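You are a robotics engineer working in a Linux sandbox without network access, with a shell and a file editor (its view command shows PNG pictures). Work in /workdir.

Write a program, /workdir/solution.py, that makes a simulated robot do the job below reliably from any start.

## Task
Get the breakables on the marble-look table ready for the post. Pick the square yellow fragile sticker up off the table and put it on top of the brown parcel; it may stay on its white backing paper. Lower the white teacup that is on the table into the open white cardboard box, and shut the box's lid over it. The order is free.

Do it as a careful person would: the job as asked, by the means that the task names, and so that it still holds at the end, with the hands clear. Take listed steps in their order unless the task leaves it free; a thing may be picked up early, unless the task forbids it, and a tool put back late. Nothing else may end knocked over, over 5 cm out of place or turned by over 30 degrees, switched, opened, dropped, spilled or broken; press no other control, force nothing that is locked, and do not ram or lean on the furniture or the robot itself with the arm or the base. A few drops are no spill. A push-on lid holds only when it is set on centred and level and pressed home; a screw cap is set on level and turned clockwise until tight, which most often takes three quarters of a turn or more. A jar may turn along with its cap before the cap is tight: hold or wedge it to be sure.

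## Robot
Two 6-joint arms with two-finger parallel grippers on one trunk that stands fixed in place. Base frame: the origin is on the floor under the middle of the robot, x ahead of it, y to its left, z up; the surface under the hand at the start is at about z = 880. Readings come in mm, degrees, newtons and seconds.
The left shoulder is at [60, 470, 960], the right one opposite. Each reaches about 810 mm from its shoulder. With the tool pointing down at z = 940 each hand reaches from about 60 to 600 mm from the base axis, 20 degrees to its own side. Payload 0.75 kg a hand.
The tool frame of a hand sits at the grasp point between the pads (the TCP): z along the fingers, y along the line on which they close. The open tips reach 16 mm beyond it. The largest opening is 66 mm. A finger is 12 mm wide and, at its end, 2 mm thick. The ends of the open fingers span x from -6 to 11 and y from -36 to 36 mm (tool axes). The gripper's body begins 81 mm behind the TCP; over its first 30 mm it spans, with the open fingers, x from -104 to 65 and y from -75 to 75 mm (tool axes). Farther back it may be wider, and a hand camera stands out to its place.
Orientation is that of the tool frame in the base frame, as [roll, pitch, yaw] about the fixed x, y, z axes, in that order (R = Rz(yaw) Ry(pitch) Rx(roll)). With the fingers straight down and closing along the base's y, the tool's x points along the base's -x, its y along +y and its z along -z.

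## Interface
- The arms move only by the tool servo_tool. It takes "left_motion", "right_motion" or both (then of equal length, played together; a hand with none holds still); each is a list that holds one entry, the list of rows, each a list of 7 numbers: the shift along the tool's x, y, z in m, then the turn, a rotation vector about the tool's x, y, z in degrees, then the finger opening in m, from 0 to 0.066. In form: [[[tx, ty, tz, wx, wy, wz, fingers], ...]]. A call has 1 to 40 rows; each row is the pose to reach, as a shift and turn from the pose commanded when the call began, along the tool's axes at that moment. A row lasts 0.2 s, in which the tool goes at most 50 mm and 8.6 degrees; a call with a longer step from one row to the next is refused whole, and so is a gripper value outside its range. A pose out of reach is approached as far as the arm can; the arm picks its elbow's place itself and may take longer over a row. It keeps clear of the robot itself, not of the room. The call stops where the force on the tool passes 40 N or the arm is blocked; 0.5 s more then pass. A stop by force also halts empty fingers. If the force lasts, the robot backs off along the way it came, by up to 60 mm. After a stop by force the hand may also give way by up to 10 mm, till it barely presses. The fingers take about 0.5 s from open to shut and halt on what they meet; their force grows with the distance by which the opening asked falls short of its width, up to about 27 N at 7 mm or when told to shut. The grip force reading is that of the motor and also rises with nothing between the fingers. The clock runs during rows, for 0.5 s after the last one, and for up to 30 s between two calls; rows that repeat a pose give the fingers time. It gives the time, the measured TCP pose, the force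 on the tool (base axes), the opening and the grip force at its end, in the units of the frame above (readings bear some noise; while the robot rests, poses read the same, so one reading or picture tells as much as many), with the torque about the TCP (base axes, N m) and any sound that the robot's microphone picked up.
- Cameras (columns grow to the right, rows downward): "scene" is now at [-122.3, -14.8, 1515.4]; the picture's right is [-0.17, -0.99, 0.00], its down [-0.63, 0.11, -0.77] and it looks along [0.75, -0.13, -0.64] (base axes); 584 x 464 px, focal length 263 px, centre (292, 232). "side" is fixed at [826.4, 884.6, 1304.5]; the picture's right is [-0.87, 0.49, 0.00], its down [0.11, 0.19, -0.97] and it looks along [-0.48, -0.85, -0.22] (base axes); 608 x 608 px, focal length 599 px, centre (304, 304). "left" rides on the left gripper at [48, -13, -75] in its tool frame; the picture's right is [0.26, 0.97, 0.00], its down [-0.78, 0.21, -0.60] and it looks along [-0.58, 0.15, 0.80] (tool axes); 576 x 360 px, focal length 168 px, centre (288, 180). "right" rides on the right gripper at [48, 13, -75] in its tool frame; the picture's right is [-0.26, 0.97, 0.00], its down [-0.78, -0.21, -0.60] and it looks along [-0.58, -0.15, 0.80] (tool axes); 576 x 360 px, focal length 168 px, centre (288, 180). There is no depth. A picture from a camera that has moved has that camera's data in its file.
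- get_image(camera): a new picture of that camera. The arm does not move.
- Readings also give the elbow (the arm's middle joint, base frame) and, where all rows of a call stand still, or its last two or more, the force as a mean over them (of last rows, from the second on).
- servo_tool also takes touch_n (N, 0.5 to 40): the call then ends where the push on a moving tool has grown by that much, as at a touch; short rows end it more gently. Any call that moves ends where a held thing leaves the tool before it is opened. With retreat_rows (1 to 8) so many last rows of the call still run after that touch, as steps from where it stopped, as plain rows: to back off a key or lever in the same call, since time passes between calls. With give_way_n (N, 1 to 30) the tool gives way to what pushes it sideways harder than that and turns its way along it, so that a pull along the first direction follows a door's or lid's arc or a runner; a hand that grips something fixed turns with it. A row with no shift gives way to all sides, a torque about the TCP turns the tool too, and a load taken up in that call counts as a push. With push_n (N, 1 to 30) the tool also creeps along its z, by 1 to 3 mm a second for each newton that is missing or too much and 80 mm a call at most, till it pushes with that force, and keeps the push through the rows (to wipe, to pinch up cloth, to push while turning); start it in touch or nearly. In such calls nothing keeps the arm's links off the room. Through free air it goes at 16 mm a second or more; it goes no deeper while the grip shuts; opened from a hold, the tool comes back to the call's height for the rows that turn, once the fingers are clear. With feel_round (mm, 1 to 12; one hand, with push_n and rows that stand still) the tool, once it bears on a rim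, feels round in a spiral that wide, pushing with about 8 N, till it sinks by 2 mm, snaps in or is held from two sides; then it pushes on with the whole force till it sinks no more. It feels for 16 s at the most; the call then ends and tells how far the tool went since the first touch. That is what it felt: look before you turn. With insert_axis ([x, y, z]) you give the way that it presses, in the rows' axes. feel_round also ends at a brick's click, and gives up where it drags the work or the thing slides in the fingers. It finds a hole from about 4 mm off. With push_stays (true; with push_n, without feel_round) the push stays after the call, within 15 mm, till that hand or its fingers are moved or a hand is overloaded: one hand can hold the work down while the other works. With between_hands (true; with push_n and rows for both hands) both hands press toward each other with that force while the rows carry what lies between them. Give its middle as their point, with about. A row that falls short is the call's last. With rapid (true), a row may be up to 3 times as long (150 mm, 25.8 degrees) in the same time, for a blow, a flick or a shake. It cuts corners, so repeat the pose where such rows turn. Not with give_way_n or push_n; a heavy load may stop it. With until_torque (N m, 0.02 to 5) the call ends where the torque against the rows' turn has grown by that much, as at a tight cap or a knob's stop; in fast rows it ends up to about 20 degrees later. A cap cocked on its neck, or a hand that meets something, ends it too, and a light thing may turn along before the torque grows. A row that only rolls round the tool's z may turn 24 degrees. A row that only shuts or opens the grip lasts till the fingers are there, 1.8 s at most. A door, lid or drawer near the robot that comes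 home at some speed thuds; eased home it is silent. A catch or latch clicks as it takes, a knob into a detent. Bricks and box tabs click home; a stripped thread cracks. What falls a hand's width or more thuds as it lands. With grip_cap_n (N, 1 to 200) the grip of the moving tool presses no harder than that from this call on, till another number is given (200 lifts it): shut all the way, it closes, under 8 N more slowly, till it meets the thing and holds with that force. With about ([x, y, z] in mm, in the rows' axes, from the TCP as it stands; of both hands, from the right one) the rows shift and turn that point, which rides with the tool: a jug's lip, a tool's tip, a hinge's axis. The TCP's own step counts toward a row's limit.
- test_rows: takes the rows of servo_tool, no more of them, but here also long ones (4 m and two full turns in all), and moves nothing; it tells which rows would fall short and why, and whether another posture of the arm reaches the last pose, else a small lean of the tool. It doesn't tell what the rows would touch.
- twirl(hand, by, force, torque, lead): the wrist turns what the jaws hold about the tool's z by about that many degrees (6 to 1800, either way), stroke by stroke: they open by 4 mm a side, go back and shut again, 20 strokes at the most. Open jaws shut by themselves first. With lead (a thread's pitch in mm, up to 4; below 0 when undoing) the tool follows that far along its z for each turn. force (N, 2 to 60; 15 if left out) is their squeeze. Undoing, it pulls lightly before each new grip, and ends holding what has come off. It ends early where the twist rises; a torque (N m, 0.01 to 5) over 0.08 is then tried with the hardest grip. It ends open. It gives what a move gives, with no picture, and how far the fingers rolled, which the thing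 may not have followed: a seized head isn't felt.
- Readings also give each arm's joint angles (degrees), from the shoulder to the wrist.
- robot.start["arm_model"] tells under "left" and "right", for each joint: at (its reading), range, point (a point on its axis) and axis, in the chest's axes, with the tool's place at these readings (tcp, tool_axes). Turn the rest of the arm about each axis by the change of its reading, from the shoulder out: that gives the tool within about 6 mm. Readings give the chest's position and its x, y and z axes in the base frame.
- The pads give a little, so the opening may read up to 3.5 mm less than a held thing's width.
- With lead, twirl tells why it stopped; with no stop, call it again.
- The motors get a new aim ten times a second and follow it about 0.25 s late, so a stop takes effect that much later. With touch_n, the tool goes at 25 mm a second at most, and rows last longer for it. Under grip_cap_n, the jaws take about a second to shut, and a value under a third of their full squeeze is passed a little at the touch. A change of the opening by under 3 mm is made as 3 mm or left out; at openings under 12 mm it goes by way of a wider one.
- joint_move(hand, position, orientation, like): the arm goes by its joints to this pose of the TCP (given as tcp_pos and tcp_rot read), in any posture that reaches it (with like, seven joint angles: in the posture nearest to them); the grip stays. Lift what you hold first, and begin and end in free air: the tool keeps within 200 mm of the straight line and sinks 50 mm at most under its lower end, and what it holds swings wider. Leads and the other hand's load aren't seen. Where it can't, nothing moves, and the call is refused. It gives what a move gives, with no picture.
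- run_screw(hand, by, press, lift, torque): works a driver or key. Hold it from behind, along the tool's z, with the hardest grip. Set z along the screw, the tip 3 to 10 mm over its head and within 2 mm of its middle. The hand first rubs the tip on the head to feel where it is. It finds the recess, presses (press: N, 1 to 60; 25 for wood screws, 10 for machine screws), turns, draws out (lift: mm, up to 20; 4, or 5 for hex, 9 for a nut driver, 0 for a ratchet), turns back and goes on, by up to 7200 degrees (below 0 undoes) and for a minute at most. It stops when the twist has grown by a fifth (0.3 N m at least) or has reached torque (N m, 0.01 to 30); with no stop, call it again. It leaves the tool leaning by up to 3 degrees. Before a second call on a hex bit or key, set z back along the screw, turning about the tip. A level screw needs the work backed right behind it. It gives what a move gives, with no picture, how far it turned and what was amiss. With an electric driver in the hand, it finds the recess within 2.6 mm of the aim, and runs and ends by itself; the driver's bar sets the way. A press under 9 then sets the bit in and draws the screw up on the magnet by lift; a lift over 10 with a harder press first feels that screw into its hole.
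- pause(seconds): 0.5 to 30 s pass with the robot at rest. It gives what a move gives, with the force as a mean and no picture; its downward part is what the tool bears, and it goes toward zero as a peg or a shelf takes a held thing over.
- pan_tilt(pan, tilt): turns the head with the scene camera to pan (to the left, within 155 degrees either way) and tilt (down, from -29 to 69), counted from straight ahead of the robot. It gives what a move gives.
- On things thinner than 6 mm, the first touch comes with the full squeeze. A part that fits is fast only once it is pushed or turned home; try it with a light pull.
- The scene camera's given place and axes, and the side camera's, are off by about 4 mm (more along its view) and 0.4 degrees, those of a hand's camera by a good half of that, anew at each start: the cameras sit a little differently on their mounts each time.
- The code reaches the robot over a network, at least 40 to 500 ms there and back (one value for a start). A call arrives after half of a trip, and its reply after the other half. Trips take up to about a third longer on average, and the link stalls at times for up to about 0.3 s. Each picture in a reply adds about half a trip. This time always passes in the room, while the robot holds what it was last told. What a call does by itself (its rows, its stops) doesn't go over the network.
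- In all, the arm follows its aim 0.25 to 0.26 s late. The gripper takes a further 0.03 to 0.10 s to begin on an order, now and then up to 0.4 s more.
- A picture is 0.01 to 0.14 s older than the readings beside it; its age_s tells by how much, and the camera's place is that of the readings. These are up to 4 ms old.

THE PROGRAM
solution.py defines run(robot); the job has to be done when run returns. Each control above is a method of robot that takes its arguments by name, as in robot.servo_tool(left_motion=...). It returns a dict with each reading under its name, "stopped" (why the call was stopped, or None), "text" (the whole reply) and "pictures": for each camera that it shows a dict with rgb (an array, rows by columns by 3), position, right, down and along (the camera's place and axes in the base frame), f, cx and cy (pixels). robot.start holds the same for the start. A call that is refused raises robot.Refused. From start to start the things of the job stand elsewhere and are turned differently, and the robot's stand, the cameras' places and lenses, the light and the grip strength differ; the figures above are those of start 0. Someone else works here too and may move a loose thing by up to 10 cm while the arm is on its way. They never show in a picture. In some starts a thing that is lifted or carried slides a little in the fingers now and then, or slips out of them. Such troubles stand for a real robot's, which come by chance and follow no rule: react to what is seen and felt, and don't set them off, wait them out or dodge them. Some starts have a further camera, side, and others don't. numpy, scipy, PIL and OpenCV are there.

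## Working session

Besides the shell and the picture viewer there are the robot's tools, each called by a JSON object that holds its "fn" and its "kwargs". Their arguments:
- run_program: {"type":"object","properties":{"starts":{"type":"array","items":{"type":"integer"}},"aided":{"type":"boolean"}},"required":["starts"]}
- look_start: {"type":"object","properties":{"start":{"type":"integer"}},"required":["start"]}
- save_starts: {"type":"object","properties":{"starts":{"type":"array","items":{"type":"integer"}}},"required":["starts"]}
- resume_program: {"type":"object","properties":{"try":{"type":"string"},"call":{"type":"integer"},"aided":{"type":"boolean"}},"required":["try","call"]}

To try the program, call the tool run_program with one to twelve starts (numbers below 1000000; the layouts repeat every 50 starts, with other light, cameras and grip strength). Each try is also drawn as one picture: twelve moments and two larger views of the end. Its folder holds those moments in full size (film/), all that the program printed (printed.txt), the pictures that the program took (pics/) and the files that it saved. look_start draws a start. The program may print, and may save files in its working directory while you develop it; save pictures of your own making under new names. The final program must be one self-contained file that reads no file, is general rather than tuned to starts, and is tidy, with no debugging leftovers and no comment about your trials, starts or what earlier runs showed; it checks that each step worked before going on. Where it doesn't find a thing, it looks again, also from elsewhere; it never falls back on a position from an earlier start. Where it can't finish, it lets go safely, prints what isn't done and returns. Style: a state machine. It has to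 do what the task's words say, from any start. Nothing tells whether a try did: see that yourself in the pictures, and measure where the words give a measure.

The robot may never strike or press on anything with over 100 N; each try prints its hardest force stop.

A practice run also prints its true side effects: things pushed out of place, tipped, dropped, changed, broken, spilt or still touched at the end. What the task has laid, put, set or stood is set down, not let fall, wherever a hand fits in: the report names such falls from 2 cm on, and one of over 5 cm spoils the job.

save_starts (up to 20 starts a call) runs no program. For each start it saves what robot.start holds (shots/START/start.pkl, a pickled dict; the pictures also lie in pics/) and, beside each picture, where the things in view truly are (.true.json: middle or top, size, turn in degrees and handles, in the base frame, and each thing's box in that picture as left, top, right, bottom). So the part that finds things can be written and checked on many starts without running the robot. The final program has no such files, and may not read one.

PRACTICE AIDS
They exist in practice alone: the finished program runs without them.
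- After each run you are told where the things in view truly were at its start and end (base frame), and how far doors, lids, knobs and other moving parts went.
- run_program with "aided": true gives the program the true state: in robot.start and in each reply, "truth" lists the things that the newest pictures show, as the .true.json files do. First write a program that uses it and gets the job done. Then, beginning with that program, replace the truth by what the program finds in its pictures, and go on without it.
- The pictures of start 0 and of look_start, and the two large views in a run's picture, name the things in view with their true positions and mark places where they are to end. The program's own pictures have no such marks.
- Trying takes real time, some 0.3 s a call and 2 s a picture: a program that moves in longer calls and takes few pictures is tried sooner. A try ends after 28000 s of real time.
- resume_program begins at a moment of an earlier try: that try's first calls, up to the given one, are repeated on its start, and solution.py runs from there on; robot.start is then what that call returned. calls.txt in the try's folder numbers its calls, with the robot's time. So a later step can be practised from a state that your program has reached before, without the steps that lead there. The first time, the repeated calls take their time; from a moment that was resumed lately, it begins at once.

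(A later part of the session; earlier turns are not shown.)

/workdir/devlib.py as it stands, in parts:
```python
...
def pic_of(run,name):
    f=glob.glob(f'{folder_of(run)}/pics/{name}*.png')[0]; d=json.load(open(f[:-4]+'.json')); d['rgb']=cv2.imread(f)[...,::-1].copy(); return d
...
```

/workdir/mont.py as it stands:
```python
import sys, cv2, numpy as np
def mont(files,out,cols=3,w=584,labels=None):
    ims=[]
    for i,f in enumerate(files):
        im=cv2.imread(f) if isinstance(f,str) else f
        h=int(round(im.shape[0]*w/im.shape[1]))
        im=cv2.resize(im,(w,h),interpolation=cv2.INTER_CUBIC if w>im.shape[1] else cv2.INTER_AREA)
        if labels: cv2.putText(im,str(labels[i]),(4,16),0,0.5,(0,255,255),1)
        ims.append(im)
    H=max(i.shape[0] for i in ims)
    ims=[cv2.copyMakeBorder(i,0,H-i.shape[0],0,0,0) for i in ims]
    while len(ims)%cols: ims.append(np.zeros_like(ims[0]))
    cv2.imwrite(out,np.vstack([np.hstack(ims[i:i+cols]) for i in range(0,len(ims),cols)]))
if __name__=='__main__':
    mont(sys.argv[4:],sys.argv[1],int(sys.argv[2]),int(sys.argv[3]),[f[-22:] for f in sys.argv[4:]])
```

{"fn": "run_program", "kwargs": {"starts": [507,500,508,517,518,503], "aided": true}}

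```text
start 507: the program ran to its end; ended at 322 s after 178 calls; force stops 0; side effects: none; picture: runs/040_start507/film.png
truly, at the start (base frame, mm): fragile sticker middle [500.0, 70.0, 883.0], its own corners [[548.0, 121.0, 884.0], [450.0, 116.0, 895.0], [452.0, 19.0, 884.0], [551.0, 23.0, 893.0]], 100% lying open; small parcel middle [450.0, 275.0, 927.0], turned 85.0 degrees; teacup middle [301.0, -147.0, 911.0], turned -175.0 degrees; white mailer box top [504.0, -251.0, 882.0], turned 165.0 degrees; white mailer box lid middle [483.0, -331.0, 1033.0], turned to 105.0 degrees (shut 0.0, open 115.0); mailer box middle [504.0, -251.0, 917.0], turned 165.0 degrees
truly, at the end (base frame, mm): fragile sticker middle [500.0, 70.0, 883.0], its own corners [[548.0, 121.0, 884.0], [450.0, 116.0, 895.0], [452.0, 19.0, 884.0], [551.0, 23.0, 893.0]], 100% lying open; small parcel middle [450.0, 275.0, 927.0], turned 85.0 degrees; teacup middle [502.0, -255.0, 914.0], turned -154.0 degrees; white mailer box top [506.0, -252.0, 882.0], turned 165.0 degrees; white mailer box lid middle [485.0, -332.0, 1033.0], turned to 105.0 degrees (shut 0.0, open 115.0); mailer box middle [506.0, -252.0, 917.0], turned 165.0 degrees
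truly, parts that move: white mailer box lid turns from 0 (shut) to 115 (open) degrees: 105 at the start, 105 to 105 on the way, 105 at the end
setback: test drop
setback: test drop
setback: test drop
all done

start 500: the program ran to its end; ended at 329 s after 181 calls; force stops 0; side effects: none; picture: runs/040_start500/film.png
truly, at the start (base frame, mm): fragile sticker middle [550.0, 20.0, 883.0], its own corners [[598.0, 71.0, 884.0], [500.0, 66.0, 895.0], [502.0, -32.0, 884.0], [601.0, -27.0, 893.0]], 100% lying open; small parcel middle [368.0, 88.0, 927.0], turned -82.0 degrees; teacup middle [304.0, -414.0, 911.0], turned -144.0 degrees; white mailer box top [602.0, -355.0, 882.0], turned 171.0 degrees; white mailer box lid middle [589.0, -437.0, 1033.0], turned to 105.0 degrees (shut 0.0, open 115.0); mailer box middle [602.0, -355.0, 917.0], turned 171.0 degrees
truly, at the end (base frame, mm): fragile sticker middle [550.0, 20.0, 883.0], its own corners [[598.0, 71.0, 884.0], [500.0, 66.0, 895.0], [502.0, -32.0, 884.0], [601.0, -27.0, 893.0]], 100% lying open; small parcel middle [368.0, 88.0, 927.0], turned -82.0 degrees; teacup middle [608.0, -356.0, 914.0], turned -149.0 degrees; white mailer box top [603.0, -355.0, 882.0], turned 171.0 degrees; white mailer box lid middle [590.0, -437.0, 1033.0], turned to 105.0 degrees (shut 0.0, open 115.0); mailer box middle [603.0, -355.0, 917.0], turned 171.0 degrees; white backing paper middle [550.0, 20.0, 883.0], its own corners [[600.0, 73.0, 885.0], [498.0, 68.0, 895.0], [500.0, -34.0, 885.0], [603.0, -29.0, 894.0]], 100% lying open
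truly, parts that move: white mailer box lid turns from 0 (shut) to 115 (open) degrees: 105 at the start, 105 to 105 on the way, 105 at the end
setback: test drop
setback: test drop
setback: test drop
all done

start 508: the program ran to its end; ended at 296 s after 161 calls; force stops 0; side effects: none; picture: runs/040_start508/film.png
truly, at the start (base frame, mm): fragile sticker middle [500.0, 20.0, 883.0], its own corners [[548.0, 71.0, 884.0], [450.0, 66.0, 895.0], [452.0, -31.0, 884.0], [551.0, -27.0, 893.0]], 100% lying open; small parcel middle [295.0, 150.0, 927.0], turned 180.0 degrees; teacup middle [363.0, -330.0, 911.0], turned -162.0 degrees; white mailer box top [547.0, -227.0, 882.0], turned 135.0 degrees; white mailer box lid middle [488.0, -286.0, 1033.0], turned to 105.0 degrees (shut 0.0, open 115.0); mailer box middle [547.0, -227.0, 917.0], turned 135.0 degrees
truly, at the end (base frame, mm): fragile sticker middle [500.0, 20.0, 883.0], its own corners [[548.0, 71.0, 884.0], [450.0, 66.0, 895.0], [452.0, -31.0, 884.0], [551.0, -27.0, 893.0]], 100% lying open; small parcel middle [295.0, 150.0, 927.0], turned 180.0 degrees; teacup middle [556.0, -232.0, 914.0], turned 0.0 degrees; white mailer box top [548.0, -226.0, 882.0], turned 135.0 degrees; white mailer box lid middle [490.0, -285.0, 1033.0], turned to 105.1 degrees (shut 0.0, open 115.0); mailer box middle [548.0, -226.0, 917.0], turned 135.0 degrees; white backing paper middle [500.0, 20.0, 883.0], its own corners [[550.0, 73.0, 885.0], [448.0, 68.0, 895.0], [450.0, -33.0, 885.0], [553.0, -29.0, 894.0]], 100% lying open
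truly, parts that move: white mailer box lid turns from 0 (shut) to 115 (open) degrees: 105 at the start, 105 to 105.1 on the way, 105.1 at the end
setback: test drop
setback: test drop
setback: test drop
all done

start 517: the program ran to its end; ended at 403 s after 205 calls; force stops 0; side effects: teacup was dropped, not set down; picture: runs/040_start517/film.png
truly, at the start (base frame, mm): fragile sticker middle [550.0, 70.0, 883.0], its own corners [[598.0, 121.0, 884.0], [500.0, 116.0, 895.0], [502.0, 18.0, 884.0], [601.0, 23.0, 893.0]], 100% lying open; small parcel middle [329.0, 28.0, 927.0], turned -144.0 degrees; teacup middle [350.0, -337.0, 911.0], turned 152.0 degrees; white mailer box top [594.0, -332.0, 882.0], turned -11.0 degrees; white mailer box lid middle [609.0, -251.0, 1033.0], turned to 105.0 degrees (shut 0.0, open 115.0); mailer box middle [594.0, -332.0, 917.0], turned -11.0 degrees
truly, at the end (base frame, mm): fragile sticker middle [550.0, 70.0, 883.0], its own corners [[598.0, 121.0, 884.0], [500.0, 116.0, 895.0], [502.0, 18.0, 884.0], [601.0, 23.0, 893.0]], 100% lying open; small parcel middle [329.0, 28.0, 927.0], turned -144.0 degrees; white mailer box top [594.0, -332.0, 882.0], turned -11.0 degrees; white mailer box lid middle [609.0, -251.0, 1033.0], turned to 105.0 degrees (shut 0.0, open 115.0)
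truly, parts that move: white mailer box lid turns from 0 (shut) to 115 (open) degrees: 105 at the start, 105 to 105 on the way, 105 at the end
setback: test drop
setback: test drop
setback: test drop
setback: no progress
not done: the cup in the box

start 518: the program ran to its end; ended at 253 s after 117 calls; force stops 0; side effects: none; picture: runs/040_start518/film.png
truly, at the start (base frame, mm): fragile sticker middle [550.0, 20.0, 883.0], its own corners [[598.0, 71.0, 884.0], [500.0, 66.0, 895.0], [502.0, -32.0, 884.0], [601.0, -27.0, 893.0]], 100% lying open; small parcel middle [326.0, 14.0, 927.0], turned 11.0 degrees; teacup middle [291.0, -426.0, 911.0], turned 178.0 degrees; white mailer box top [558.0, -444.0, 882.0], turned 29.0 degrees; white mailer box lid middle [518.0, -371.0, 1033.0], turned to 105.0 degrees (shut 0.0, open 115.0); mailer box middle [558.0, -444.0, 917.0], turned 29.0 degrees
truly, at the end (base frame, mm): fragile sticker middle [550.0, 20.0, 883.0], its own corners [[598.0, 71.0, 884.0], [500.0, 66.0, 895.0], [502.0, -32.0, 884.0], [601.0, -27.0, 893.0]], 100% lying open; small parcel middle [326.0, 14.0, 927.0], turned 11.0 degrees; teacup middle [311.0, -414.0, 909.0], turned 154.0 degrees; white mailer box top [558.0, -444.0, 882.0], turned 29.0 degrees; white mailer box lid middle [518.0, -371.0, 1033.0], turned to 105.0 degrees (shut 0.0, open 115.0); mailer box middle [558.0, -444.0, 917.0], turned 29.0 degrees
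truly, parts that move: white mailer box lid turns from 0 (shut) to 115 (open) degrees: 105 at the start, 105 to 105 on the way, 105 at the end
setback: test drop
setback: no way to stand the cup up
setback: no way to stand the cup up
setback: the cup is not seen well enough
setback: no way to stand the cup up
setback: no way to stand the cup up
not done: the cup in the box

start 503: the program ran to its end; ended at 301 s after 146 calls; force stops 0; side effects: teacup was dropped, not set down; picture: runs/040_start503/film.png
truly, at the start (base frame, mm): fragile sticker middle [550.0, 170.0, 883.0], its own corners [[598.0, 221.0, 884.0], [500.0, 216.0, 895.0], [502.0, 118.0, 884.0], [601.0, 123.0, 893.0]], 100% lying open; small parcel middle [390.0, 202.0, 927.0], turned 96.0 degrees; teacup middle [339.0, -209.0, 911.0], turned 74.0 degrees; white mailer box top [517.0, -284.0, 882.0], turned -70.0 degrees; white mailer box lid middle [595.0, -255.0, 1033.0], turned to 105.0 degrees (shut 0.0, open 115.0); mailer box middle [517.0, -284.0, 917.0], turned -70.0 degrees
truly, at the end (base frame, mm): fragile sticker middle [550.0, 170.0, 883.0], its own corners [[598.0, 221.0, 884.0], [500.0, 216.0, 895.0], [502.0, 118.0, 884.0], [601.0, 123.0, 893.0]], 100% lying open; small parcel middle [390.0, 202.0, 927.0], turned 96.0 degrees; teacup middle [368.0, -153.0, 909.0], turned 108.0 degrees; white mailer box top [517.0, -284.0, 882.0], turned -70.0 degrees; white mailer box lid middle [595.0, -255.0, 1033.0], turned to 105.0 degrees (shut 0.0, open 115.0); mailer box middle [517.0, -284.0, 917.0], turned -70.0 degrees
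truly, parts that move: white mailer box lid turns from 0 (shut) to 115 (open) degrees: 105 at the start, 105 to 105 on the way, 105 at the end
setback: test drop
setback: no way to stand the cup up
setback: no way to stand the cup up
setback: no way to stand the cup up
setback: the cup is not seen well enough
setback: the cup is not seen well enough
setback: no progress
not done: the cup in the box
```

```bash
cd /workdir && for s in 507 500 508 517 518 503; do echo "== $s"; awk '/setback: test drop/{f=1} f' runs/040_start$s/log.txt | grep -E '^state: (right_cup|take_cup|find_fallen)|setback|gauge|TRUTH' | sed -e 's/ | c=\[[0-9,-]*\] y=[-0-9]* t=0 | lid.*//' -e 's/ | lid.*//' -e 's/state: //' -e 's/  */ /g' | tr '\n' ';' | cut -c1-2300; echo; done
```

```text
== 507
setback: test drop;find_fallen_cup; gauge right tilt 55 [ 327. -103.6 146.5] fallen False 0.9s; TRUTH c=[324,-128,909] y=-143 t=58;right_cup; TRUTH c=[355,-144,911] y=-174 t=0;find_fallen_cup; gauge right tilt 0 [ 363.4 -139.3 0. ] fallen False 1.2s; TRUTH c=[355,-144,911] y=-174 t=0;take_cup; TRUTH c=[349,-135,933] y=-172 t=6; TRUTH c=[297,-134,909] y=-151 t=58;setback: test drop;find_fallen_cup; gauge right tilt 55 [ 302. -111. 139.4] fallen False 1.0s; TRUTH c=[297,-134,909] y=-151 t=58;right_cup; TRUTH c=[324,-150,911] y=-170 t=0;find_fallen_cup; gauge right tilt 0 [ 330.3 -141. 0. ] fallen False 1.0s; TRUTH c=[324,-150,911] y=-170 t=0;take_cup; TRUTH c=[324,-148,936] y=-167 t=4; TRUTH c=[351,-174,911] y=-160 t=0;setback: test drop;find_fallen_cup; gauge right tilt 0 [ 364.4 -160.6 0. ] fallen False 0.8s; TRUTH c=[351,-174,911] y=-160 t=0;take_cup; TRUTH c=[353,-175,934] y=-156 t=4; TRUTH c=[504,-252,1019] y=-154 t=5; TRUTH c=[502,-254,914] y=-155 t=0; TRUTH c=[502,-255,914] y=-154 t=0;

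== 500
setback: test drop;find_fallen_cup; gauge right tilt 55 [ 259.9 -337.9 148. ] fallen False 1.0s; TRUTH c=[258,-349,907] y=-154 t=59;right_cup; TRUTH c=[289,-365,911] y=174 t=0;find_fallen_cup; gauge right tilt 0 [ 295.9 -360.9 0. ] fallen False 0.9s; TRUTH c=[289,-365,911] y=174 t=0;take_cup; TRUTH c=[291,-361,937] y=178 t=5; TRUTH c=[299,-312,909] y=-167 t=58;setback: test drop;find_fallen_cup; gauge right tilt 55 [ 300.9 -300.7 125.9] fallen False 1.0s; TRUTH c=[299,-312,909] y=-167 t=58;right_cup; TRUTH c=[322,-334,911] y=163 t=0;find_fallen_cup; gauge right tilt 0 [ 330.5 -334.5 0. ] fallen False 1.0s; TRUTH c=[322,-334,911] y=163 t=0;take_cup; TRUTH c=[323,-332,937] y=165 t=5; TRUTH c=[324,-301,909] y=-163 t=58;setback: test drop;find_fallen_cup; gauge right tilt 55 [ 327.6 -288.6 131. ] fallen False 0.9s; TRUTH c=[324,-301,909] y=-163 t=58;right_cup; TRUTH c=[348,-327,911] y=166 t=0;find_fallen_cup; gauge right tilt 0 [ 353.7 -327.8 0. ] fallen False 0.8s; TRUTH c=[348,-327,911] y=166 t=0;take_cup; TRUTH c=[349,-325,941] y=169 t=4; TRUTH c=[606,-358,1025] y=-149 t=3; TRUTH c=[608,-356,914] y=-149 t=0; TRUTH c=[608,-356,914] y=-149 t=0;

== 508
setback: test drop;find_fallen_cup; gauge right tilt 55 [ 364.1 -320.4 132.9] fallen False 0.9s; TRUTH c=[356,-330,909] y=-156 t=58;right_cup; TRUTH c=[383,-352,911] y=-177 t=0;find_fallen_cup; gauge right tilt 0 [ 385.8 -345.9 0. ] fallen False 0.8s; TRUTH c=[383,-352,911] y=-177 t=0;take_cup; TRUTH c=[378,-356,934] y=-172 t=4; TRUTH c=[406,-346,911] y=42 t=0;setback: test drop;find_fallen_cup; gauge right tilt 0 [ 401.4 -362.2 0. ] fallen False 0.9s; TRUTH c=[406,-346,911] y=42 t=0;take_cup; TRUTH c=[398,-346,937] y=50 t=5; TRUTH c=[368,-350,911] y=55 t=0;setback: test drop;find_fallen_cup; gauge right tilt 0 [ 365.2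 -368.3 0. ] fallen False 0.9s; TRUTH c=[368,-350,911] y=55 t=0;take_cup; TRUTH c=[364,-349,934] y=57 t=5; TRUTH c=[559,-234,1013] y=2 t=5; TRUTH c=[559,-230,915] y=1 t=6; TRUTH c=[556,-232,914] y=0 t=0;

== 517
setback: test drop;find_fallen_cup; gauge right tilt 55 [ 281.9 -345.9 191.1] fallen False 1.0s; TRUTH c=[290,-339,909] y=122 t=58;right_cup; TRUTH c=[322,-337,911] y=149 t=0;find_fallen_cup; gauge right tilt 0 [ 331.9 -350.6 0. ] fallen False 0.9s; TRUTH c=[322,-337,911] y=149 t=0;take_cup; TRUTH c=[318,-338,933] y=147 t=5; TRUTH c=[293,-258,909] y=162 t=58;setback: test drop;find_fallen_cup; gauge right tilt 55 [ 292.3 -250.1 90.6] fallen False 1.0s; TRUTH c=[293,-258,909] y=162 t=58;right_cup; TRUTH c=[294,-299,911] y=134 t=0;find_fallen_cup; gauge right tilt 0 [ 305.5 -309.6 0. ] fallen False 1.0s; TRUTH c=[294,-299,911] y=134 t=0;take_cup; TRUTH c=[292,-303,939] y=129 t=5; TRUTH c=[-485,-353,29] y=80 t=58;setback: test drop;find_fallen_cup; gauge right tilt 0 [ 307.4 -312.8 134. ] fallen True 0.9s; TRUTH c=[594,-332,917] y=-11 t=0; gauge right tilt 84 [ 221.8 -230.8 -2.1] fallen False 0.8s; TRUTH c=[594,-332,917] y=-11 t=0;right_cup;find_fallen_cup; gauge right tilt 84 [ 223.5 -230.7 -2.3] fallen True 0.8s; TRUTH c=[594,-332,917] y=-11 t=0; gauge right tilt 84 [ 296.6 -257.4 179.3] fallen False 0.8s; TRUTH c=[594,-332,917] y=-11 t=0;right_cup; TRUTH c=[594,-332,917] y=-11 t=0;find_fallen_cup; gauge right tilt 0 [ 333.1 -259.2 179.1] fallen True 0.8s; TRUTH c=[594,-332,917] y=-11 t=0; gauge right tilt 0 [ 333.1 -259.2 179.1] fallen True 0.9s; TRUTH c=[594,-332,917] y=-11 t=0; gauge right tilt 0 [ 333.1 -259.2 179.1] fallen True 1.0s; TRUTH c=[594,-332,917] y=-11 t=0; gauge right tilt 84 [ 230.2 -369.2 0.5] fallen False 0.9s; TRUTH c=[594,-332,917] y=-11 t=0;right_cup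;find_fallen_cup; gauge right tilt 84 [ 294.5 -326.5 179.5] fallen False 0.8s; TRUTH c=[594,-332,917] y=-11 t=0;right_cup;find_fallen_cup; gauge right tilt 84 [ 250.7 -303.1 180.4] fallen True 0.9s; TRUTH lid 105.0; gauge right tilt 84 [ 250.7 -303.1 180.4] fallen True 1.0s; TRUTH lid 105.0; gauge right tilt 84 [ 250.7 -303.1 180.4] fallen True 1.0s; TRUTH c=[594,-332,917] y=-11 t=0; gauge right tilt 55 [ 197.9 -174.8 -2.3] fallen False 1.0s; TRUTH lid 105.0;right_cup; TRUTH lid 105.0;find_fallen_cup; gauge right tilt 0 [ 159.5 -173.3 -2.5] fallen True 0.9s; TRUTH lid 105.0; gauge right tilt 55 [ 197.9 -295. -1.3] fallen False 0.9s; TRUTH lid 105.0;right_cup; TRUTH lid 105.0;find_fallen_cup;set

== 518
setback: test drop;find_fallen_cup; gauge right tilt 0 [ 558.3 -377.4 -0. ] fallen True 1.2s; TRUTH c=[311,-414,909] y=154 t=58; gauge right tilt 84 [ 523.6 -481.8 211.1] fallen False 0.9s; TRUTH c=[311,-414,909] y=154 t=58;right_cup;find_fallen_cup; gauge right tilt 84 [ 430.4 -556. 90.6] fallen False 0.9s; TRUTH c=[311,-414,909] y=154 t=58;right_cup;find_fallen_cup; gauge right tilt 84 [ 429.1 -554.7 90.1] fallen True 1.0s; TRUTH c=[311,-414,909] y=154 t=58; gauge right tilt 55 [ 490.9 -497.9 28.4] fallen False 1.0s; TRUTH c=[311,-414,909] y=154 t=58;right_cup;setback: no way to stand the cup up;find_fallen_cup; gauge right tilt 84 [ 432.8 -384.5 231.5] fallen False 0.9s; TRUTH c=[311,-414,909] y=154 t=58;right_cup;setback: no way to stand the cup up;find_fallen_cup; gauge right tilt 84 [ 605.4 -491.7 239.2] fallen True 1.0s; TRUTH c=[311,-414,909] y=154 t=58; gauge right tilt 84 [ 605.4 -491.7 239.2] fallen True 0.8s; TRUTH c=[311,-414,909] y=154 t=58; gauge right tilt 84 [ 605.4 -491.7 239.2] fallen True 1.0s; TRUTH c=[311,-414,909] y=154 t=58; gauge right tilt 84 [ 605.4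 -491.7 239.2] fallen True 1.1s; TRUTH c=[311,-414,909] y=154 t=58; gauge right tilt 84 [ 605.4 -491.7 239.2] fallen True 1.0s; TRUTH c=[311,-414,909] y=154 t=58;setback: the cup is not seen well enough; gauge None tilt 84 [ 605.4 -491.7 239.2] fallen True 3.3s; TRUTH c=[311,-414,909] y=154 t=58;find_fallen_cup; gauge right tilt 84 [436.6 97. 93.3] fallen False 0.8s; TRUTH c=[311,-414,909] y=154 t=58;right_cup;setback: no way to stand the cup up;find_fallen_cup; gauge right tilt 84 [436.9 97.7 93.3] fallen True 0.8s; TRUTH c=[311,-414,909] y=154 t=58; gauge right tilt 84 [369.4 -4.3 12.9] fallen False 0.8s; TRUTH c=[311,-414,909] y=154 t=58;right_cup;setback: no way to stand the cup up;

== 503
setback: test drop;find_fallen_cup; gauge right tilt 0 [ 373.3 -206.8 74. ] fallen True 0.9s; TRUTH c=[368,-153,909] y=108 t=58; gauge right tilt 0 [ 373.3 -206.8 74. ] fallen True 1.0s; TRUTH c=[368,-153,909] y=108 t=58; gauge right tilt 55 [ 486.9 -281.8 42.6] fallen False 1.2s; TRUTH c=[368,-153,909] y=108 t=58;right_cup;setback: no way to stand the cup up;find_fallen_cup; gauge right tilt 55 [ 376.3 -301.2 20.1] fallen True 0.9s; TRUTH c=[368,-153,909] y=108 t=58; gauge right tilt 84 [ 440.7 -406.3 91.6] fallen False 0.9s; TRUTH c=[368,-153,909] y=108 t=58;right_cup;find_fallen_cup; gauge right tilt 84 [ 435. -407.7 91.5] fallen True 0.9s; TRUTH c=[368,-153,909] y=108 t=58; gauge right tilt 55 [ 480.7 -309. 203.7] fallen False 0.9s; TRUTH c=[368,-153,909] y=108 t=58;right_cup;find_fallen_cup; gauge right tilt 84 [ 449.5 -309.5 22.5] fallen False 0.9s; TRUTH c=[368,-153,909] y=108 t=58;right_cup;setback: no way to stand the cup up;find_fallen_cup; gauge right tilt 84 [ 450.3 -310. 22.3] fallen True 1.0s; TRUTH c=[368,-153,909] y=108 t=58; gauge right tilt 84 [ 450.3 -310. 22.3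] fallen True 1.0s; TRUTH c=[368,-153,909] y=108 t=58; gauge right tilt 84 [ 487.7 -260.3 202.5] fallen False 1.0s; TRUTH c=[368,-153,909] y=108 t=58;right_cup;setback: no way to stand the cup up;find_fallen_cup; gauge right tilt 84 [ 421.1 -312. 21.5] fallen False 1.2s; TRUTH c=[368,-153,909] y=108 t=58;right_cup;find_fallen_cup; gauge right tilt 84 [ 559.7 -328.6 291.3] fallen False 0.9s; TRUTH c=[368,-153,909] y=108 t=58;right_cup;find_fallen_cup; gauge right tilt 84 [ 557.8 -328.2 290.9] fallen True 0.9s; TRUTH c=[368,-153,909] y=108 t=58; gauge right tilt 84 [ 557.8 -328.2 290.9] fallen True 0.9s; TRUTH c=[368,-153,909] y=108 t=58; gauge right tilt 84 [ 557.8 -328.2 290.9] fallen True 0.8s; TRUTH c=[368,-153,909] y=108 t=58; gauge right tilt 84 [ 734.7 -375.8 261.2] fallen True 0.9s; TRUTH c=[368,-153,909] y=108 t=58; gauge right tilt 84 [ 734.7 -375.8 261.2] fallen True 0.8s; TRUTH c=[368,-153,909] y=108 t=58;setback: the cup is not seen well enough; gauge None tilt 84 [ 801. -406.7 250.2] fallen True 2.8s; TRUTH c=[368,-153,909] y=108 t=58;find_fallen_cup; gauge right tilt 84 [ 801. -406.7 250.2] fallen True 0.8s; TRUTH c=[368,-153,909] y=108 t=58; gauge right tilt 84 [ 801. -40
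```

```bash
cd /workdir && for s in 503 518; do grep -n -E 'stopped|test drop' runs/040_start$s/log.txt | head -3; awk '{print $1,$2,$3,$4}' runs/040_start$s/calls.txt | sed -n '28,62p' | grep -E 'image' | tr '\n' ';'; echo; ls runs/040_start$s/pics | grep png | head -32 | tr '\n' ' '; echo; done
```

```text
73:setback: test drop
29 64.6 s get_image;33 69.4 s get_image;38 77.4 s get_image;40 81.9 s get_image;41 83.0 s get_image;43 88.2 s get_image;44 89.4 s get_image;46 98.4 s get_image;47 99.9 s get_image;52 110.5 s get_image;54 114.1 s get_image;55 115.4 s get_image;57 120.1 s get_image;58 121.3 s get_image;60 123.7 s get_image;61 124.0 s get_image;
000_left.png 000_right.png 000_scene.png 000_side.png 002_scene.png 005_right.png 006_scene.png 008_right.png 009_scene.png 012_right.png 013_scene.png 015_right.png 016_scene.png 019_right.png 020_scene.png 022_right.png 023_scene.png 033_side.png 038_side.png 045_scene.png 047_right.png 048_scene.png 051_right.png 052_scene.png 055_right.png 056_scene.png 062_scene.png 064_right.png 065_scene.png 067_right.png 068_scene.png 070_right.png 
80:setback: test drop
32 71.4 s get_image;36 77.3 s get_image;41 84.7 s get_image;43 89.5 s get_image;44 91.2 s get_image;46 97.5 s get_image;47 98.8 s get_image;49 102.9 s get_image;50 103.4 s get_image;52 106.1 s get_image;53 107.5 s get_image;55 109.4 s get_image;56 110.0 s get_image;58 115.2 s get_image;59 116.8 s get_image;61 123.7 s get_image;62 125.1 s get_image;
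000_left.png 000_right.png 000_scene.png 000_side.png 002_scene.png 005_right.png 006_scene.png 008_right.png 009_scene.png 012_right.png 013_scene.png 016_right.png 017_scene.png 019_right.png 020_scene.png 023_right.png 024_scene.png 026_right.png 027_scene.png 038_side.png 043_side.png 049_scene.png 051_right.png 052_scene.png 055_right.png 056_scene.png 058_right.png 059_scene.png 061_right.png 062_scene.png 064_right.png 065_scene.png 
```

```bash
cd /workdir && python3 - <<'P'
from devlib import *
ims=[]
for run,ns in (('040_start503',['045_scene','047_right','051_right','055_right']),('040_start518',['049_scene','051_right','055_right','058_right'])):
    row=[]
    for n in ns:
        im=pic_of(run,n)['rgb'][...,::-1]; im=cv2.resize(im,(int(im.shape[1]*240/im.shape[0]),240)); im=(255*(im/im.max())**.7).astype(np.uint8); row.append(im)
    ims.append(np.hstack(row))
cv2.imwrite('tmp.png',np.vstack(ims))
P
for s in 503 518; do awk '/setback: test drop/{f=1} f{print; n++} n>26{exit}' runs/040_start$s/log.txt | grep -E 'cup|\[r' | cut -c1-170; done
```

```text
  [r t: 70.2] n=1 p=[ 373.3 -206.8 1037.9] c=[-0.8 -1.   4.2] q=[ 31.  33.  58.  20. 107. 110.] F=[-6.2 -2.5 -4.7] w=0.0  
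the cup has slipped out of the fingers
  [r t: 71.8] n=4 p=[ 372.8 -207.2 1038.3] c=[-0.3 -0.6  3.8] q=[ 31.  33.  58.  20. 108. 110.] F=[-3.6 -2.1 -2.5] w=16.0  
  [r t: 73.2] n=4 p=[ 371.2 -207.1 1073.8] c=[0.7 0.5 0.2] q=[ 31.  32.  51.  21. 114. 113.] F=[-18.5  -9.4  -9.9] w=16.0  
  [r t: 77.3] n=18 p=[ 274.4 -472.  1201.5] c=[-4.3  1.3  2.8] q=[ -1. -10.  72.   1. 117.  -1.] F=[12.3  0.6 10.8] w=65.9  
   sight scene cup NONE [ 372.  -165.4  108. ]
state: find_fallen_cup
  [r t: 81.8] n=17 p=[ 386.  -215.1 1084.1] c=[ 1.7  3.4 -1.1] q=[38. 22. 60. -1. 97. -1.] F=[-14.4 -11.   -8.5] w=65.9  
   sight right cup NONE [ 372.  -165.4  108. ]
   sight scene cup NONE [ 372.  -165.4  108. ]
  [r t: 88.1] n=21 p=[ 339.5 -276.7 1055.8] c=[-2.2 -0.4  4.5] q=[ 22.  -6. 103.  25.  65.  63.] F=[12.3  5.8  4.3] w=65.9  
  [r t: 78.3] n=1 p=[ 338.2 -425.  1030.3] c=[-0.1 -0.1  0.8] q=[-17.  -8. 113.  40.  77.   2.] F=[2.8 0.8 2.1] w=0.0  
the cup has slipped out of the fingers
  [r t: 80.0] n=4 p=[ 338.2 -424.9 1030.5] c=[-0.2 -0.3  0.6] q=[-17.  -8. 113.  40.  78.   3.] F=[-2.1  2.2 -1. ] w=16.1  
  [r t: 81.5] n=4 p=[ 338.  -424.5 1061.4] c=[ 0.2 -0.1  7.8] q=[-17.  -9. 108.  40.  82.   7.] F=[ 0.1  0.6 -9.5] w=16.1  
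  [r t: 84.5] n=12 p=[ 280.8 -471.7 1200.5] c=[1.7 1.7 1.8] q=[ -1.  -9.  71.   1. 117.  -0.] F=[ -8.3  -1.4 -14.3] w=66.0  
   sight scene cup* [ 558.3 -377.4   -0. ] score 0.61 share 0.45 err [235.6  42.3  -0. ] chg 0 0.1s
state: find_fallen_cup
  [r t: 89.3] n=17 p=[ 536.5 -478.5 1035.1] c=[ 0.6 -1.3 -2.4] q=[-18.  31.  68.  46.  83. -35.] F=[ 6.5 -1.4  6.2] w=66.0  
   sight right cup NONE [ 322.7 -419.7  154. ]
   sight scene cup [ 561.8 -379.5   -0. ] score 0.60 share 0.42 err [239.1  40.2  -0. ] chg 0 0.0s
  [r t: 97.3] n=25 p=[ 537.9 -461.1 1114.3] c=[-0.1  1.9  3.7] q=[ -11.   32.   45.   29.   97. -136.] F=[-20.6   3.3 -11.9] w=66.0  
```

View /workdir/tmp.png

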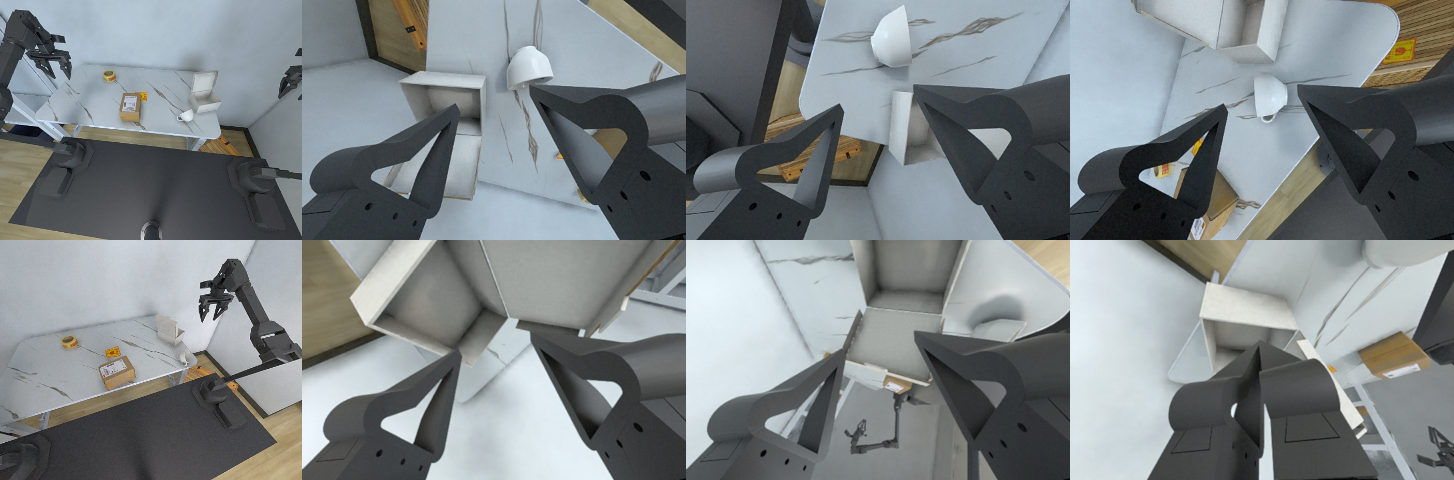

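```bash
cd /workdir && ls && wc -l src/*.py && cat build.sh
```

```text
__pycache__
a.png
a.txt
b.png
b.txt
brief.sh
build.sh
core_old.py
crop.py
crops.py
devlib.py
e1.py
e2.py
e3.py
e4.py
e5.py
e6.py
e7.py
e8.py
final_v1.py
final_v2.py
kin0.py
lay.py
lg.sh
lib0.py
mont.py
o.png
ov.py
ov2.py
pics
runs
shots
sim.py
sim0.txt
solution.py
src
src_bak10
src_bak5
src_bak6
src_bak7
src_bak8
src_bak9
start0
sub.py
summ.py
t1.py
t10.py
t11.py
t12.py
t13.py
t14.py
t15.py
t16.py
t17.py
t18.py
t19.py
t2.py
t20.py
t21.py
t22.py
t23.py
t24.py
t25.py
t26.py
t27.py
t28.py
t29.py
t3.py
t30.py
t31.py
t33.py
t34.py
t35.py
t36.py
t4.py
t5.py
t6.py
t7.py
t8.py
t8b.py
t9.py
tmp
tmp.png
truthlib.py
view.py
vis0.py
  287 src/arm.py
   61 src/dev.py
   28 src/drop0.py
   28 src/drop_test.py
   72 src/geom.py
   32 src/head.py
  432 src/job.py
    7 src/only_sticker.py
  338 src/plan.py
    1 src/spy_on.py
  238 src/things.py
  110 src/vision.py
  294 src/world.py
 1928 total
#!/bin/bash
cd /workdir; python3 - "$@" <<'P'
import sys
parts=[open(f'src/{f}.py').read().rstrip('\n') for f in 'head geom things arm vision world plan job'.split()]
s='\n\n\n'.join(parts)+'\n'
if 'dev' not in sys.argv[1:]: s=''.join(l for l in s.splitlines(True) if not l.rstrip().endswith('# dev'))
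for extra in sys.argv[1:]: s+=open('src/dev.py' if extra=='dev' else extra).read()
open('solution.py','w').write(s)
P
python3 -m py_compile solution.py
```

```bash
cd /workdir && cat src/head.py src/geom.py src/things.py
```

```text
"""Lower the teacup into the mailer box, shut its lid, and put the fragile sticker on the parcel.

Lengths are in mm and angles in degrees, in the robot's base frame. The place of a thing on the
table is [x, y, yaw]. Things are found by fitting edge models to pictures: roughly with the head
camera, then closely with the camera of the hand that is about to touch them.
"""
import itertools
from collections import Counter

import cv2
import numpy as np
from scipy.linalg import block_diag
from scipy.ndimage import gaussian_filter, map_coordinates, maximum_filter
from scipy.spatial.transform import Rotation

TABLE = 880.0
WORK_AREA = np.array([(170.0, -680.0), (850.0, 680.0)])
UP = np.array([0.0, 0.0, 1.0])

PARCEL = np.array([118.0, 170.0, 94.0])
CUP_RADIUS, CUP_HEIGHT = 43.0, 62.0
BOX = np.array([160.0, 130.0, 75.0])
WALL = 2.5
HINGE = np.array([0.0, 65.0, 76.0])
LID_LENGTH, LID_FLAP, LID_TAB, LID_OPEN = 134.5, 27.0, 40.0, 105.0
TAPE_RADIUS, TAPE_HEIGHT = 54.0, 48.0


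class Setback(Exception):
    """A step did not turn out as planned; the state machine looks again and retries."""


# ---------------------------------------------------------------- geometry

def turn(axis, degrees):
    """Rotation about the x, y or z axis; an array of angles gives an array of rotations."""
    angle = np.radians(np.asarray(degrees, float))
    i = "xyz".index(axis)
    j, k = (i + 1) % 3, (i + 2) % 3
    m = np.zeros(angle.shape + (3, 3))
    m[..., i, i] = 1
    m[..., j, j] = m[..., k, k] = np.cos(angle)
    m[..., k, j] = np.sin(angle)
    m[..., j, k] = -np.sin(angle)
    return m


def from_vector(degrees):
    return Rotation.from_rotvec(degrees, degrees=True).as_matrix()


def to_vector(rotation):
    return Rotation.from_matrix(rotation).as_rotvec(degrees=True)


def apply(rotation, vector):
    return (rotation @ np.asarray(vector, float)[..., None])[..., 0]


def unit(vector):
    return vector / np.linalg.norm(vector, axis=-1, keepdims=True)


def wrap(degrees, period=360):
    return (np.asarray(degrees) + period / 2) % period - period / 2


def heading(degrees):
    return turn("z", degrees)[..., 0]


def bearing(vector):
    return np.degrees(np.arctan2(vector[..., 1], vector[..., 0]))


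def spacing(place, other):
    """The distance between two places, seen from above."""
    return np.hypot(place[0] - other[0], place[1] - other[1])


def on_table(place, points=(0, 0, 0)):
    """Points given in a thing's own frame, in the base frame."""
    return np.asarray(points, float) @ turn("z", place[2]).T + [place[0], place[1], TABLE]


def in_frame(place, points):
    """Points of the base frame, in a thing's own frame."""
    return (points - on_table(place)) @ turn("z", place[2])


def on_lid(angle, points):
    """Points of the lid (along the hinge, from the hinge, out of its top) in the box's frame."""
    return (np.asarray(points, float) * [1, -1, 1]) @ turn("x", -angle).T + HINGE


def leaning(azimuth, tilt, roll):
    """Tool axes whose fingers point down, lean by tilt toward azimuth and are rolled about z."""
    return turn("z", azimuth) @ turn("y", 180 - np.asarray(tilt, float)) @ turn("z", roll)


def combinations(*choices):
    return [values.ravel() for values in np.meshgrid(*choices, indexing="ij")]


# ---------------------------------------------------------------- things

class Block:
    def __init__(self, centre, size, axes=np.eye(3)):
        self.centre, self.size, self.axes = np.asarray(centre, float), np.asarray(size, float), axes

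    def placed(self, place):
        return Block(on_table(place, self.centre), self.size, turn("z", place[2]) @ self.axes)

    def distance(self, points):
        gap = np.abs((points - self.centre) @ self.axes) - self.size / 2
        return np.linalg.norm(np.maximum(gap, 0), axis=-1) + np.minimum(gap.max(-1), 0)

    def hides(self, eye, points):
        start, ray = (points - self.centre) @ self.axes, (eye - points) @ self.axes + 1e-9
        one, other = (-self.size / 2 - start) / ray, (self.size / 2 - start) / ray
        enter = np.maximum(np.minimum(one, other).max(-1), 3 / np.linalg.norm(ray, axis=-1))
        return enter < np.minimum(np.maximum(one, other).min(-1), 1)


class Drum:
    def __init__(self, centre, radius, height):
        self.centre, self.radius, self.height = np.asarray(centre, float), radius, height

    def placed(self, place):
        return Drum(on_table(place, self.centre), self.radius, self.height)

    def distance(self, points):
        side = np.linalg.norm((points - self.centre)[..., :2], axis=-1) - self.radius
        above = np.abs(points[..., 2] - self.centre[2]) - self.height / 2
        return np.hypot(np.maximum(side, 0), np.maximum(above, 0)) + np.minimum(np.maximum(side, above), 0)

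    def hides(self, eye, points):
        way = points + np.linspace(4, 200, 40)[:, None, None] * unit(eye - points)
        return (self.distance(way) < -2).any(0)


def polyline(corners, pitch=10):
    """Edgels along a chain of corners. An edgel is a point and a second one a little along the edge."""
    edgels = []
    for start, end in zip(np.asarray(corners, float), corners[1:]):
        count = max(int(np.linalg.norm(end - start) / pitch), 1)
        points = start + (end - start) * (np.arange(count)[:, None] + 0.5) / count
        edgels.append(np.stack([points, points + unit(end - start)], 1))
    return np.concatenate(edgels)


def rectangle(half_x, half_y, z):
    return np.array([(x * half_x, y * half_y, z) for x, y in [(1, 1), (-1, 1), (-1, -1), (1, -1), (1, 1)]], float)


def cuboid(size, top_inset=0.0):
    x, y, z = size / [2, 2, 1]
    uprights = [polyline([corner, corner + UP * z]) for corner in rectangle(x, y, 0)[:4]]
    rims = [polyline(rectangle(x - top_inset, y - top_inset, z)), polyline(rectangle(x, y, 0))]
    return np.concatenate(rims + uprights)


def circle(radius, z, angles=np.arange(0, 360, 9)):
    return (np.asarray(radius)[..., None, None] * heading(np.stack([angles, angles + 1], -1))
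            + np.asarray(z)[..., None, None] * UP)


def round_outline(profile, eye):
    """The outline of a body of revolution with the given (radius, z) profile, seen from the eye."""
    radius, z = polyline(profile, 4)[:, 0].T
    slope = np.gradient(radius, z)
    cosine = (radius + slope * (eye[2] - z)) / (np.hypot(eye[0], eye[1]) + 1e-6)
    seen = abs(cosine) < 1
    return np.concatenate([circle(radius[seen], z[seen], bearing(eye) + side * np.degrees(np.arccos(cosine[seen])))
                           for side in (1, -1)])


class Thing:
    """A thing's model in its own frame: solids, edges, and spots whose colour is known."""

    period = 360
    weight = 30
    channel = "all"
    warmth = (-0.15, 0.17)

    def __init__(self):
        self.place, self.lift, self.lost, self.sought_in_vain = None, 0.0, True, None

    @property
    def looseness(self):
        return np.array([1, 1, 0.5 if self.period > 1 else 1e-3])

    def solids(self):
        return []

    def awkward(self, eye):
        """From 0 to 1, how much of what matters the thing itself hides from the eye."""
        return 0

    def obstacles(self):
        return [] if self.place is None else [solid.placed(self.place) for solid in self.solids()]

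    def unhidden(self, edgels, eye):
        for solid in self.solids():
            edgels = edgels[~solid.hides(eye, edgels[:, 0])]
        return edgels


class Sticker(Thing):
    """The sheet curls: the two corners on its x axis stand clear of what it lies on."""

    name, period, channel, warmth, yaw_step = "sticker", 180, "warm", (0.5, 1.0), 10
    spots = np.array([(x, y, 4) for x in (-24, 0, 24) for y in (-24, 0, 24)], float)
    curl_evidence = 0.02

    @staticmethod
    def height(x, y):
        return 0.5 + 13.5 * (x / 69) ** 2 + 3.5 * (y / 69) ** 2

    def edges(self, eye):
        edgels = polyline(rectangle(49, 49, 0) @ turn("z", 45).T, 7)
        edgels[..., 2] = self.height(edgels[..., 0], edgels[..., 1])
        return edgels


class Parcel(Thing):
    name, period, warmth, yaw_step = "parcel", 180, (0.17, 0.55), 6
    spots = polyline(rectangle(50, 77, 94), 45)[:, 0]

    def solids(self):
        return [Block(PARCEL * UP / 2, PARCEL)]

    def edges(self, eye):
        return self.unhidden(cuboid(PARCEL), eye)


class Tape(Thing):
    name, period, warmth, yaw_step = "tape", 1, (0.2, 1.0), 1
    spots = circle(46, TAPE_HEIGHT, np.arange(0, 360, 40))[:, 0]

    def solids(self):
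        return [Drum(UP * TAPE_HEIGHT / 2, TAPE_RADIUS, TAPE_HEIGHT)]

    def edges(self, eye):
        rings = [circle(TAPE_RADIUS, TAPE_HEIGHT), circle(38, TAPE_HEIGHT), circle(TAPE_RADIUS, 0)]
        return self.unhidden(np.concatenate(rings), eye)


class Cup(Thing):
    """The handle points along x. It is left out of the edges, and sought once the cup is found.

    While `fallen` is set, its tilt is not known. If it lies tipped, it is the mouth that points along x.
    """

    name, weight, TILTS = "cup", 5, (0, 55, 84)
    profile = np.array([(24, 4), (30.5, 13), (39, 26), (41.2, 40), (42.4, 60)], float)
    handle = np.array([(47 + (20 - inset) * c + 2.5 * s, side * y, 38 + (19 - inset) * s)
                       for c, s, _ in heading(np.arange(0, 360, 15))
                       for inset, y in ((0, 3.1), (2.2, 5.3)) for side in (1, -1)])

    def __init__(self):
        super().__init__()
        self.fallen = False
        self.tip(0)

    def tip(self, tilt):
        self.tilt, self.axes = tilt, turn("y", tilt)
        self.period, self.yaw_step = (360, 12) if tilt else (1, 1)
        lowest = np.min(np.array([(24, 0, 0), (39, 0, 26)]) @ self.axes[2])
        self.foot = -np.array([self.axes[0, 2] * CUP_HEIGHT / 2, 0, lowest])
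        self.spots = circle(36, CUP_HEIGHT, np.arange(0, 360, 60))[:, 0] @ self.axes.T + self.foot

    def solids(self):
        if self.tilt:
            return [Drum((0, 0, 45), 58, 90)]
        return [Drum((0, 0, 46), CUP_RADIUS, 32), Drum((0, 0, 15), 32, 30), Block((55, 0, 38), (30, 12, 40))]

    def awkward(self, eye):
        return np.clip(1 - 2 * unit(eye - self.spots.mean(0)) @ self.axes[:, 2], 0, 1) if self.tilt else 0

    def edges(self, eye):
        rims = [circle(CUP_RADIUS + 0.3, CUP_HEIGHT - 1), circle(CUP_RADIUS - 2, CUP_HEIGHT - 0.5)]
        outline = round_outline(self.profile, (eye - self.foot) @ self.axes)
        return np.concatenate(rims + [outline]) @ self.axes.T + self.foot

    def handle_edges(self, eye):
        """The handle's outline, where it stands out against the table."""
        flat = (self.handle[:, :2] - eye[:2]) / (eye[2] - self.handle[:, 2:])
        hull = cv2.convexHull(1000 * flat.astype(np.float32), returnPoints=False)[:, 0]
        edgels = polyline(self.handle[np.r_[hull, hull[0]]], 2)
        return edgels[~Drum((0, 0, 50), CUP_RADIUS + 3, 26).hides(eye, edgels[:, 0] + 50 * unit(edgels[:, 0] - eye))]


class Box(Thing):
    """The hinge runs along x on the +y side; `lid` is the angle by which the lid stands open."""

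    name, yaw_step = "box", 6
    spots = polyline(rectangle(65, 50, 70), 50)[:, 0]

    def __init__(self):
        super().__init__()
        self.lid, self.touched = LID_OPEN, False

    def inside(self, spot):
        """The place on the table of a spot [x, y, yaw] in the box's frame."""
        return spot @ turn("z", self.place[2]).T + self.place

    def walls(self):
        x, y, z = BOX
        return ([Block((side * (x - WALL) / 2, 0, z / 2), (WALL, y, z)) for side in (1, -1)]
                + [Block((0, side * (y - WALL) / 2, z / 2), (x, WALL, z)) for side in (1, -1)])

    def lid_parts(self, angle):
        parts = [((0, LID_LENGTH / 2, 1.25), (BOX[0], LID_LENGTH, WALL)),
                 ((0, LID_LENGTH - 1, -LID_FLAP / 2), (BOX[0], WALL, LID_FLAP)),
                 ((0, LID_LENGTH - 1, -LID_TAB / 2), (34, WALL, LID_TAB))]
        parts += [((side * 82, 70, -9), (WALL, 110, 20)) for side in (1, -1)]
        return [Block(on_lid(angle, centre), size, turn("x", -angle)) for centre, size in parts]

    def solids(self):
        return self.walls() + self.lid_parts(self.lid)

    def awkward(self, eye):
        if self.lid < 45:
            return np.clip(4 * unit(eye - BOX * UP)[2] - 3, 0, 1)
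        rim = polyline(rectangle(70, 55, BOX[2]))[:, 0]
        return np.any([part.hides(eye, rim) for part in self.lid_parts(self.lid)], axis=0).mean()

    def lid_edges(self, angle):
        far = LID_LENGTH
        chains = [[(81.5, 0, 2), (81.5, far, 2), (-81.5, far, 2), (-81.5, 0, 2)],
                  [(80, far, 0), (80, far, -LID_FLAP), (17, far, -LID_FLAP)],
                  [(-80, far, 0), (-80, far, -LID_FLAP), (-17, far, -LID_FLAP)],
                  [(17, far, -LID_TAB), (-17, far, -LID_TAB)],
                  [(82.5, 15, -19.5), (82.5, 125, -19.5)], [(-82.5, 15, -19.5), (-82.5, 125, -19.5)]]
        fold = [[(81.5, 0, 2), (-81.5, 0, 2)]] if angle < 45 else []
        return np.concatenate([polyline(on_lid(angle, chain)) for chain in chains + fold])

    def edges(self, eye):
        return self.unhidden(np.concatenate([cuboid(BOX, WALL / 2), self.lid_edges(self.lid)]), eye)
```

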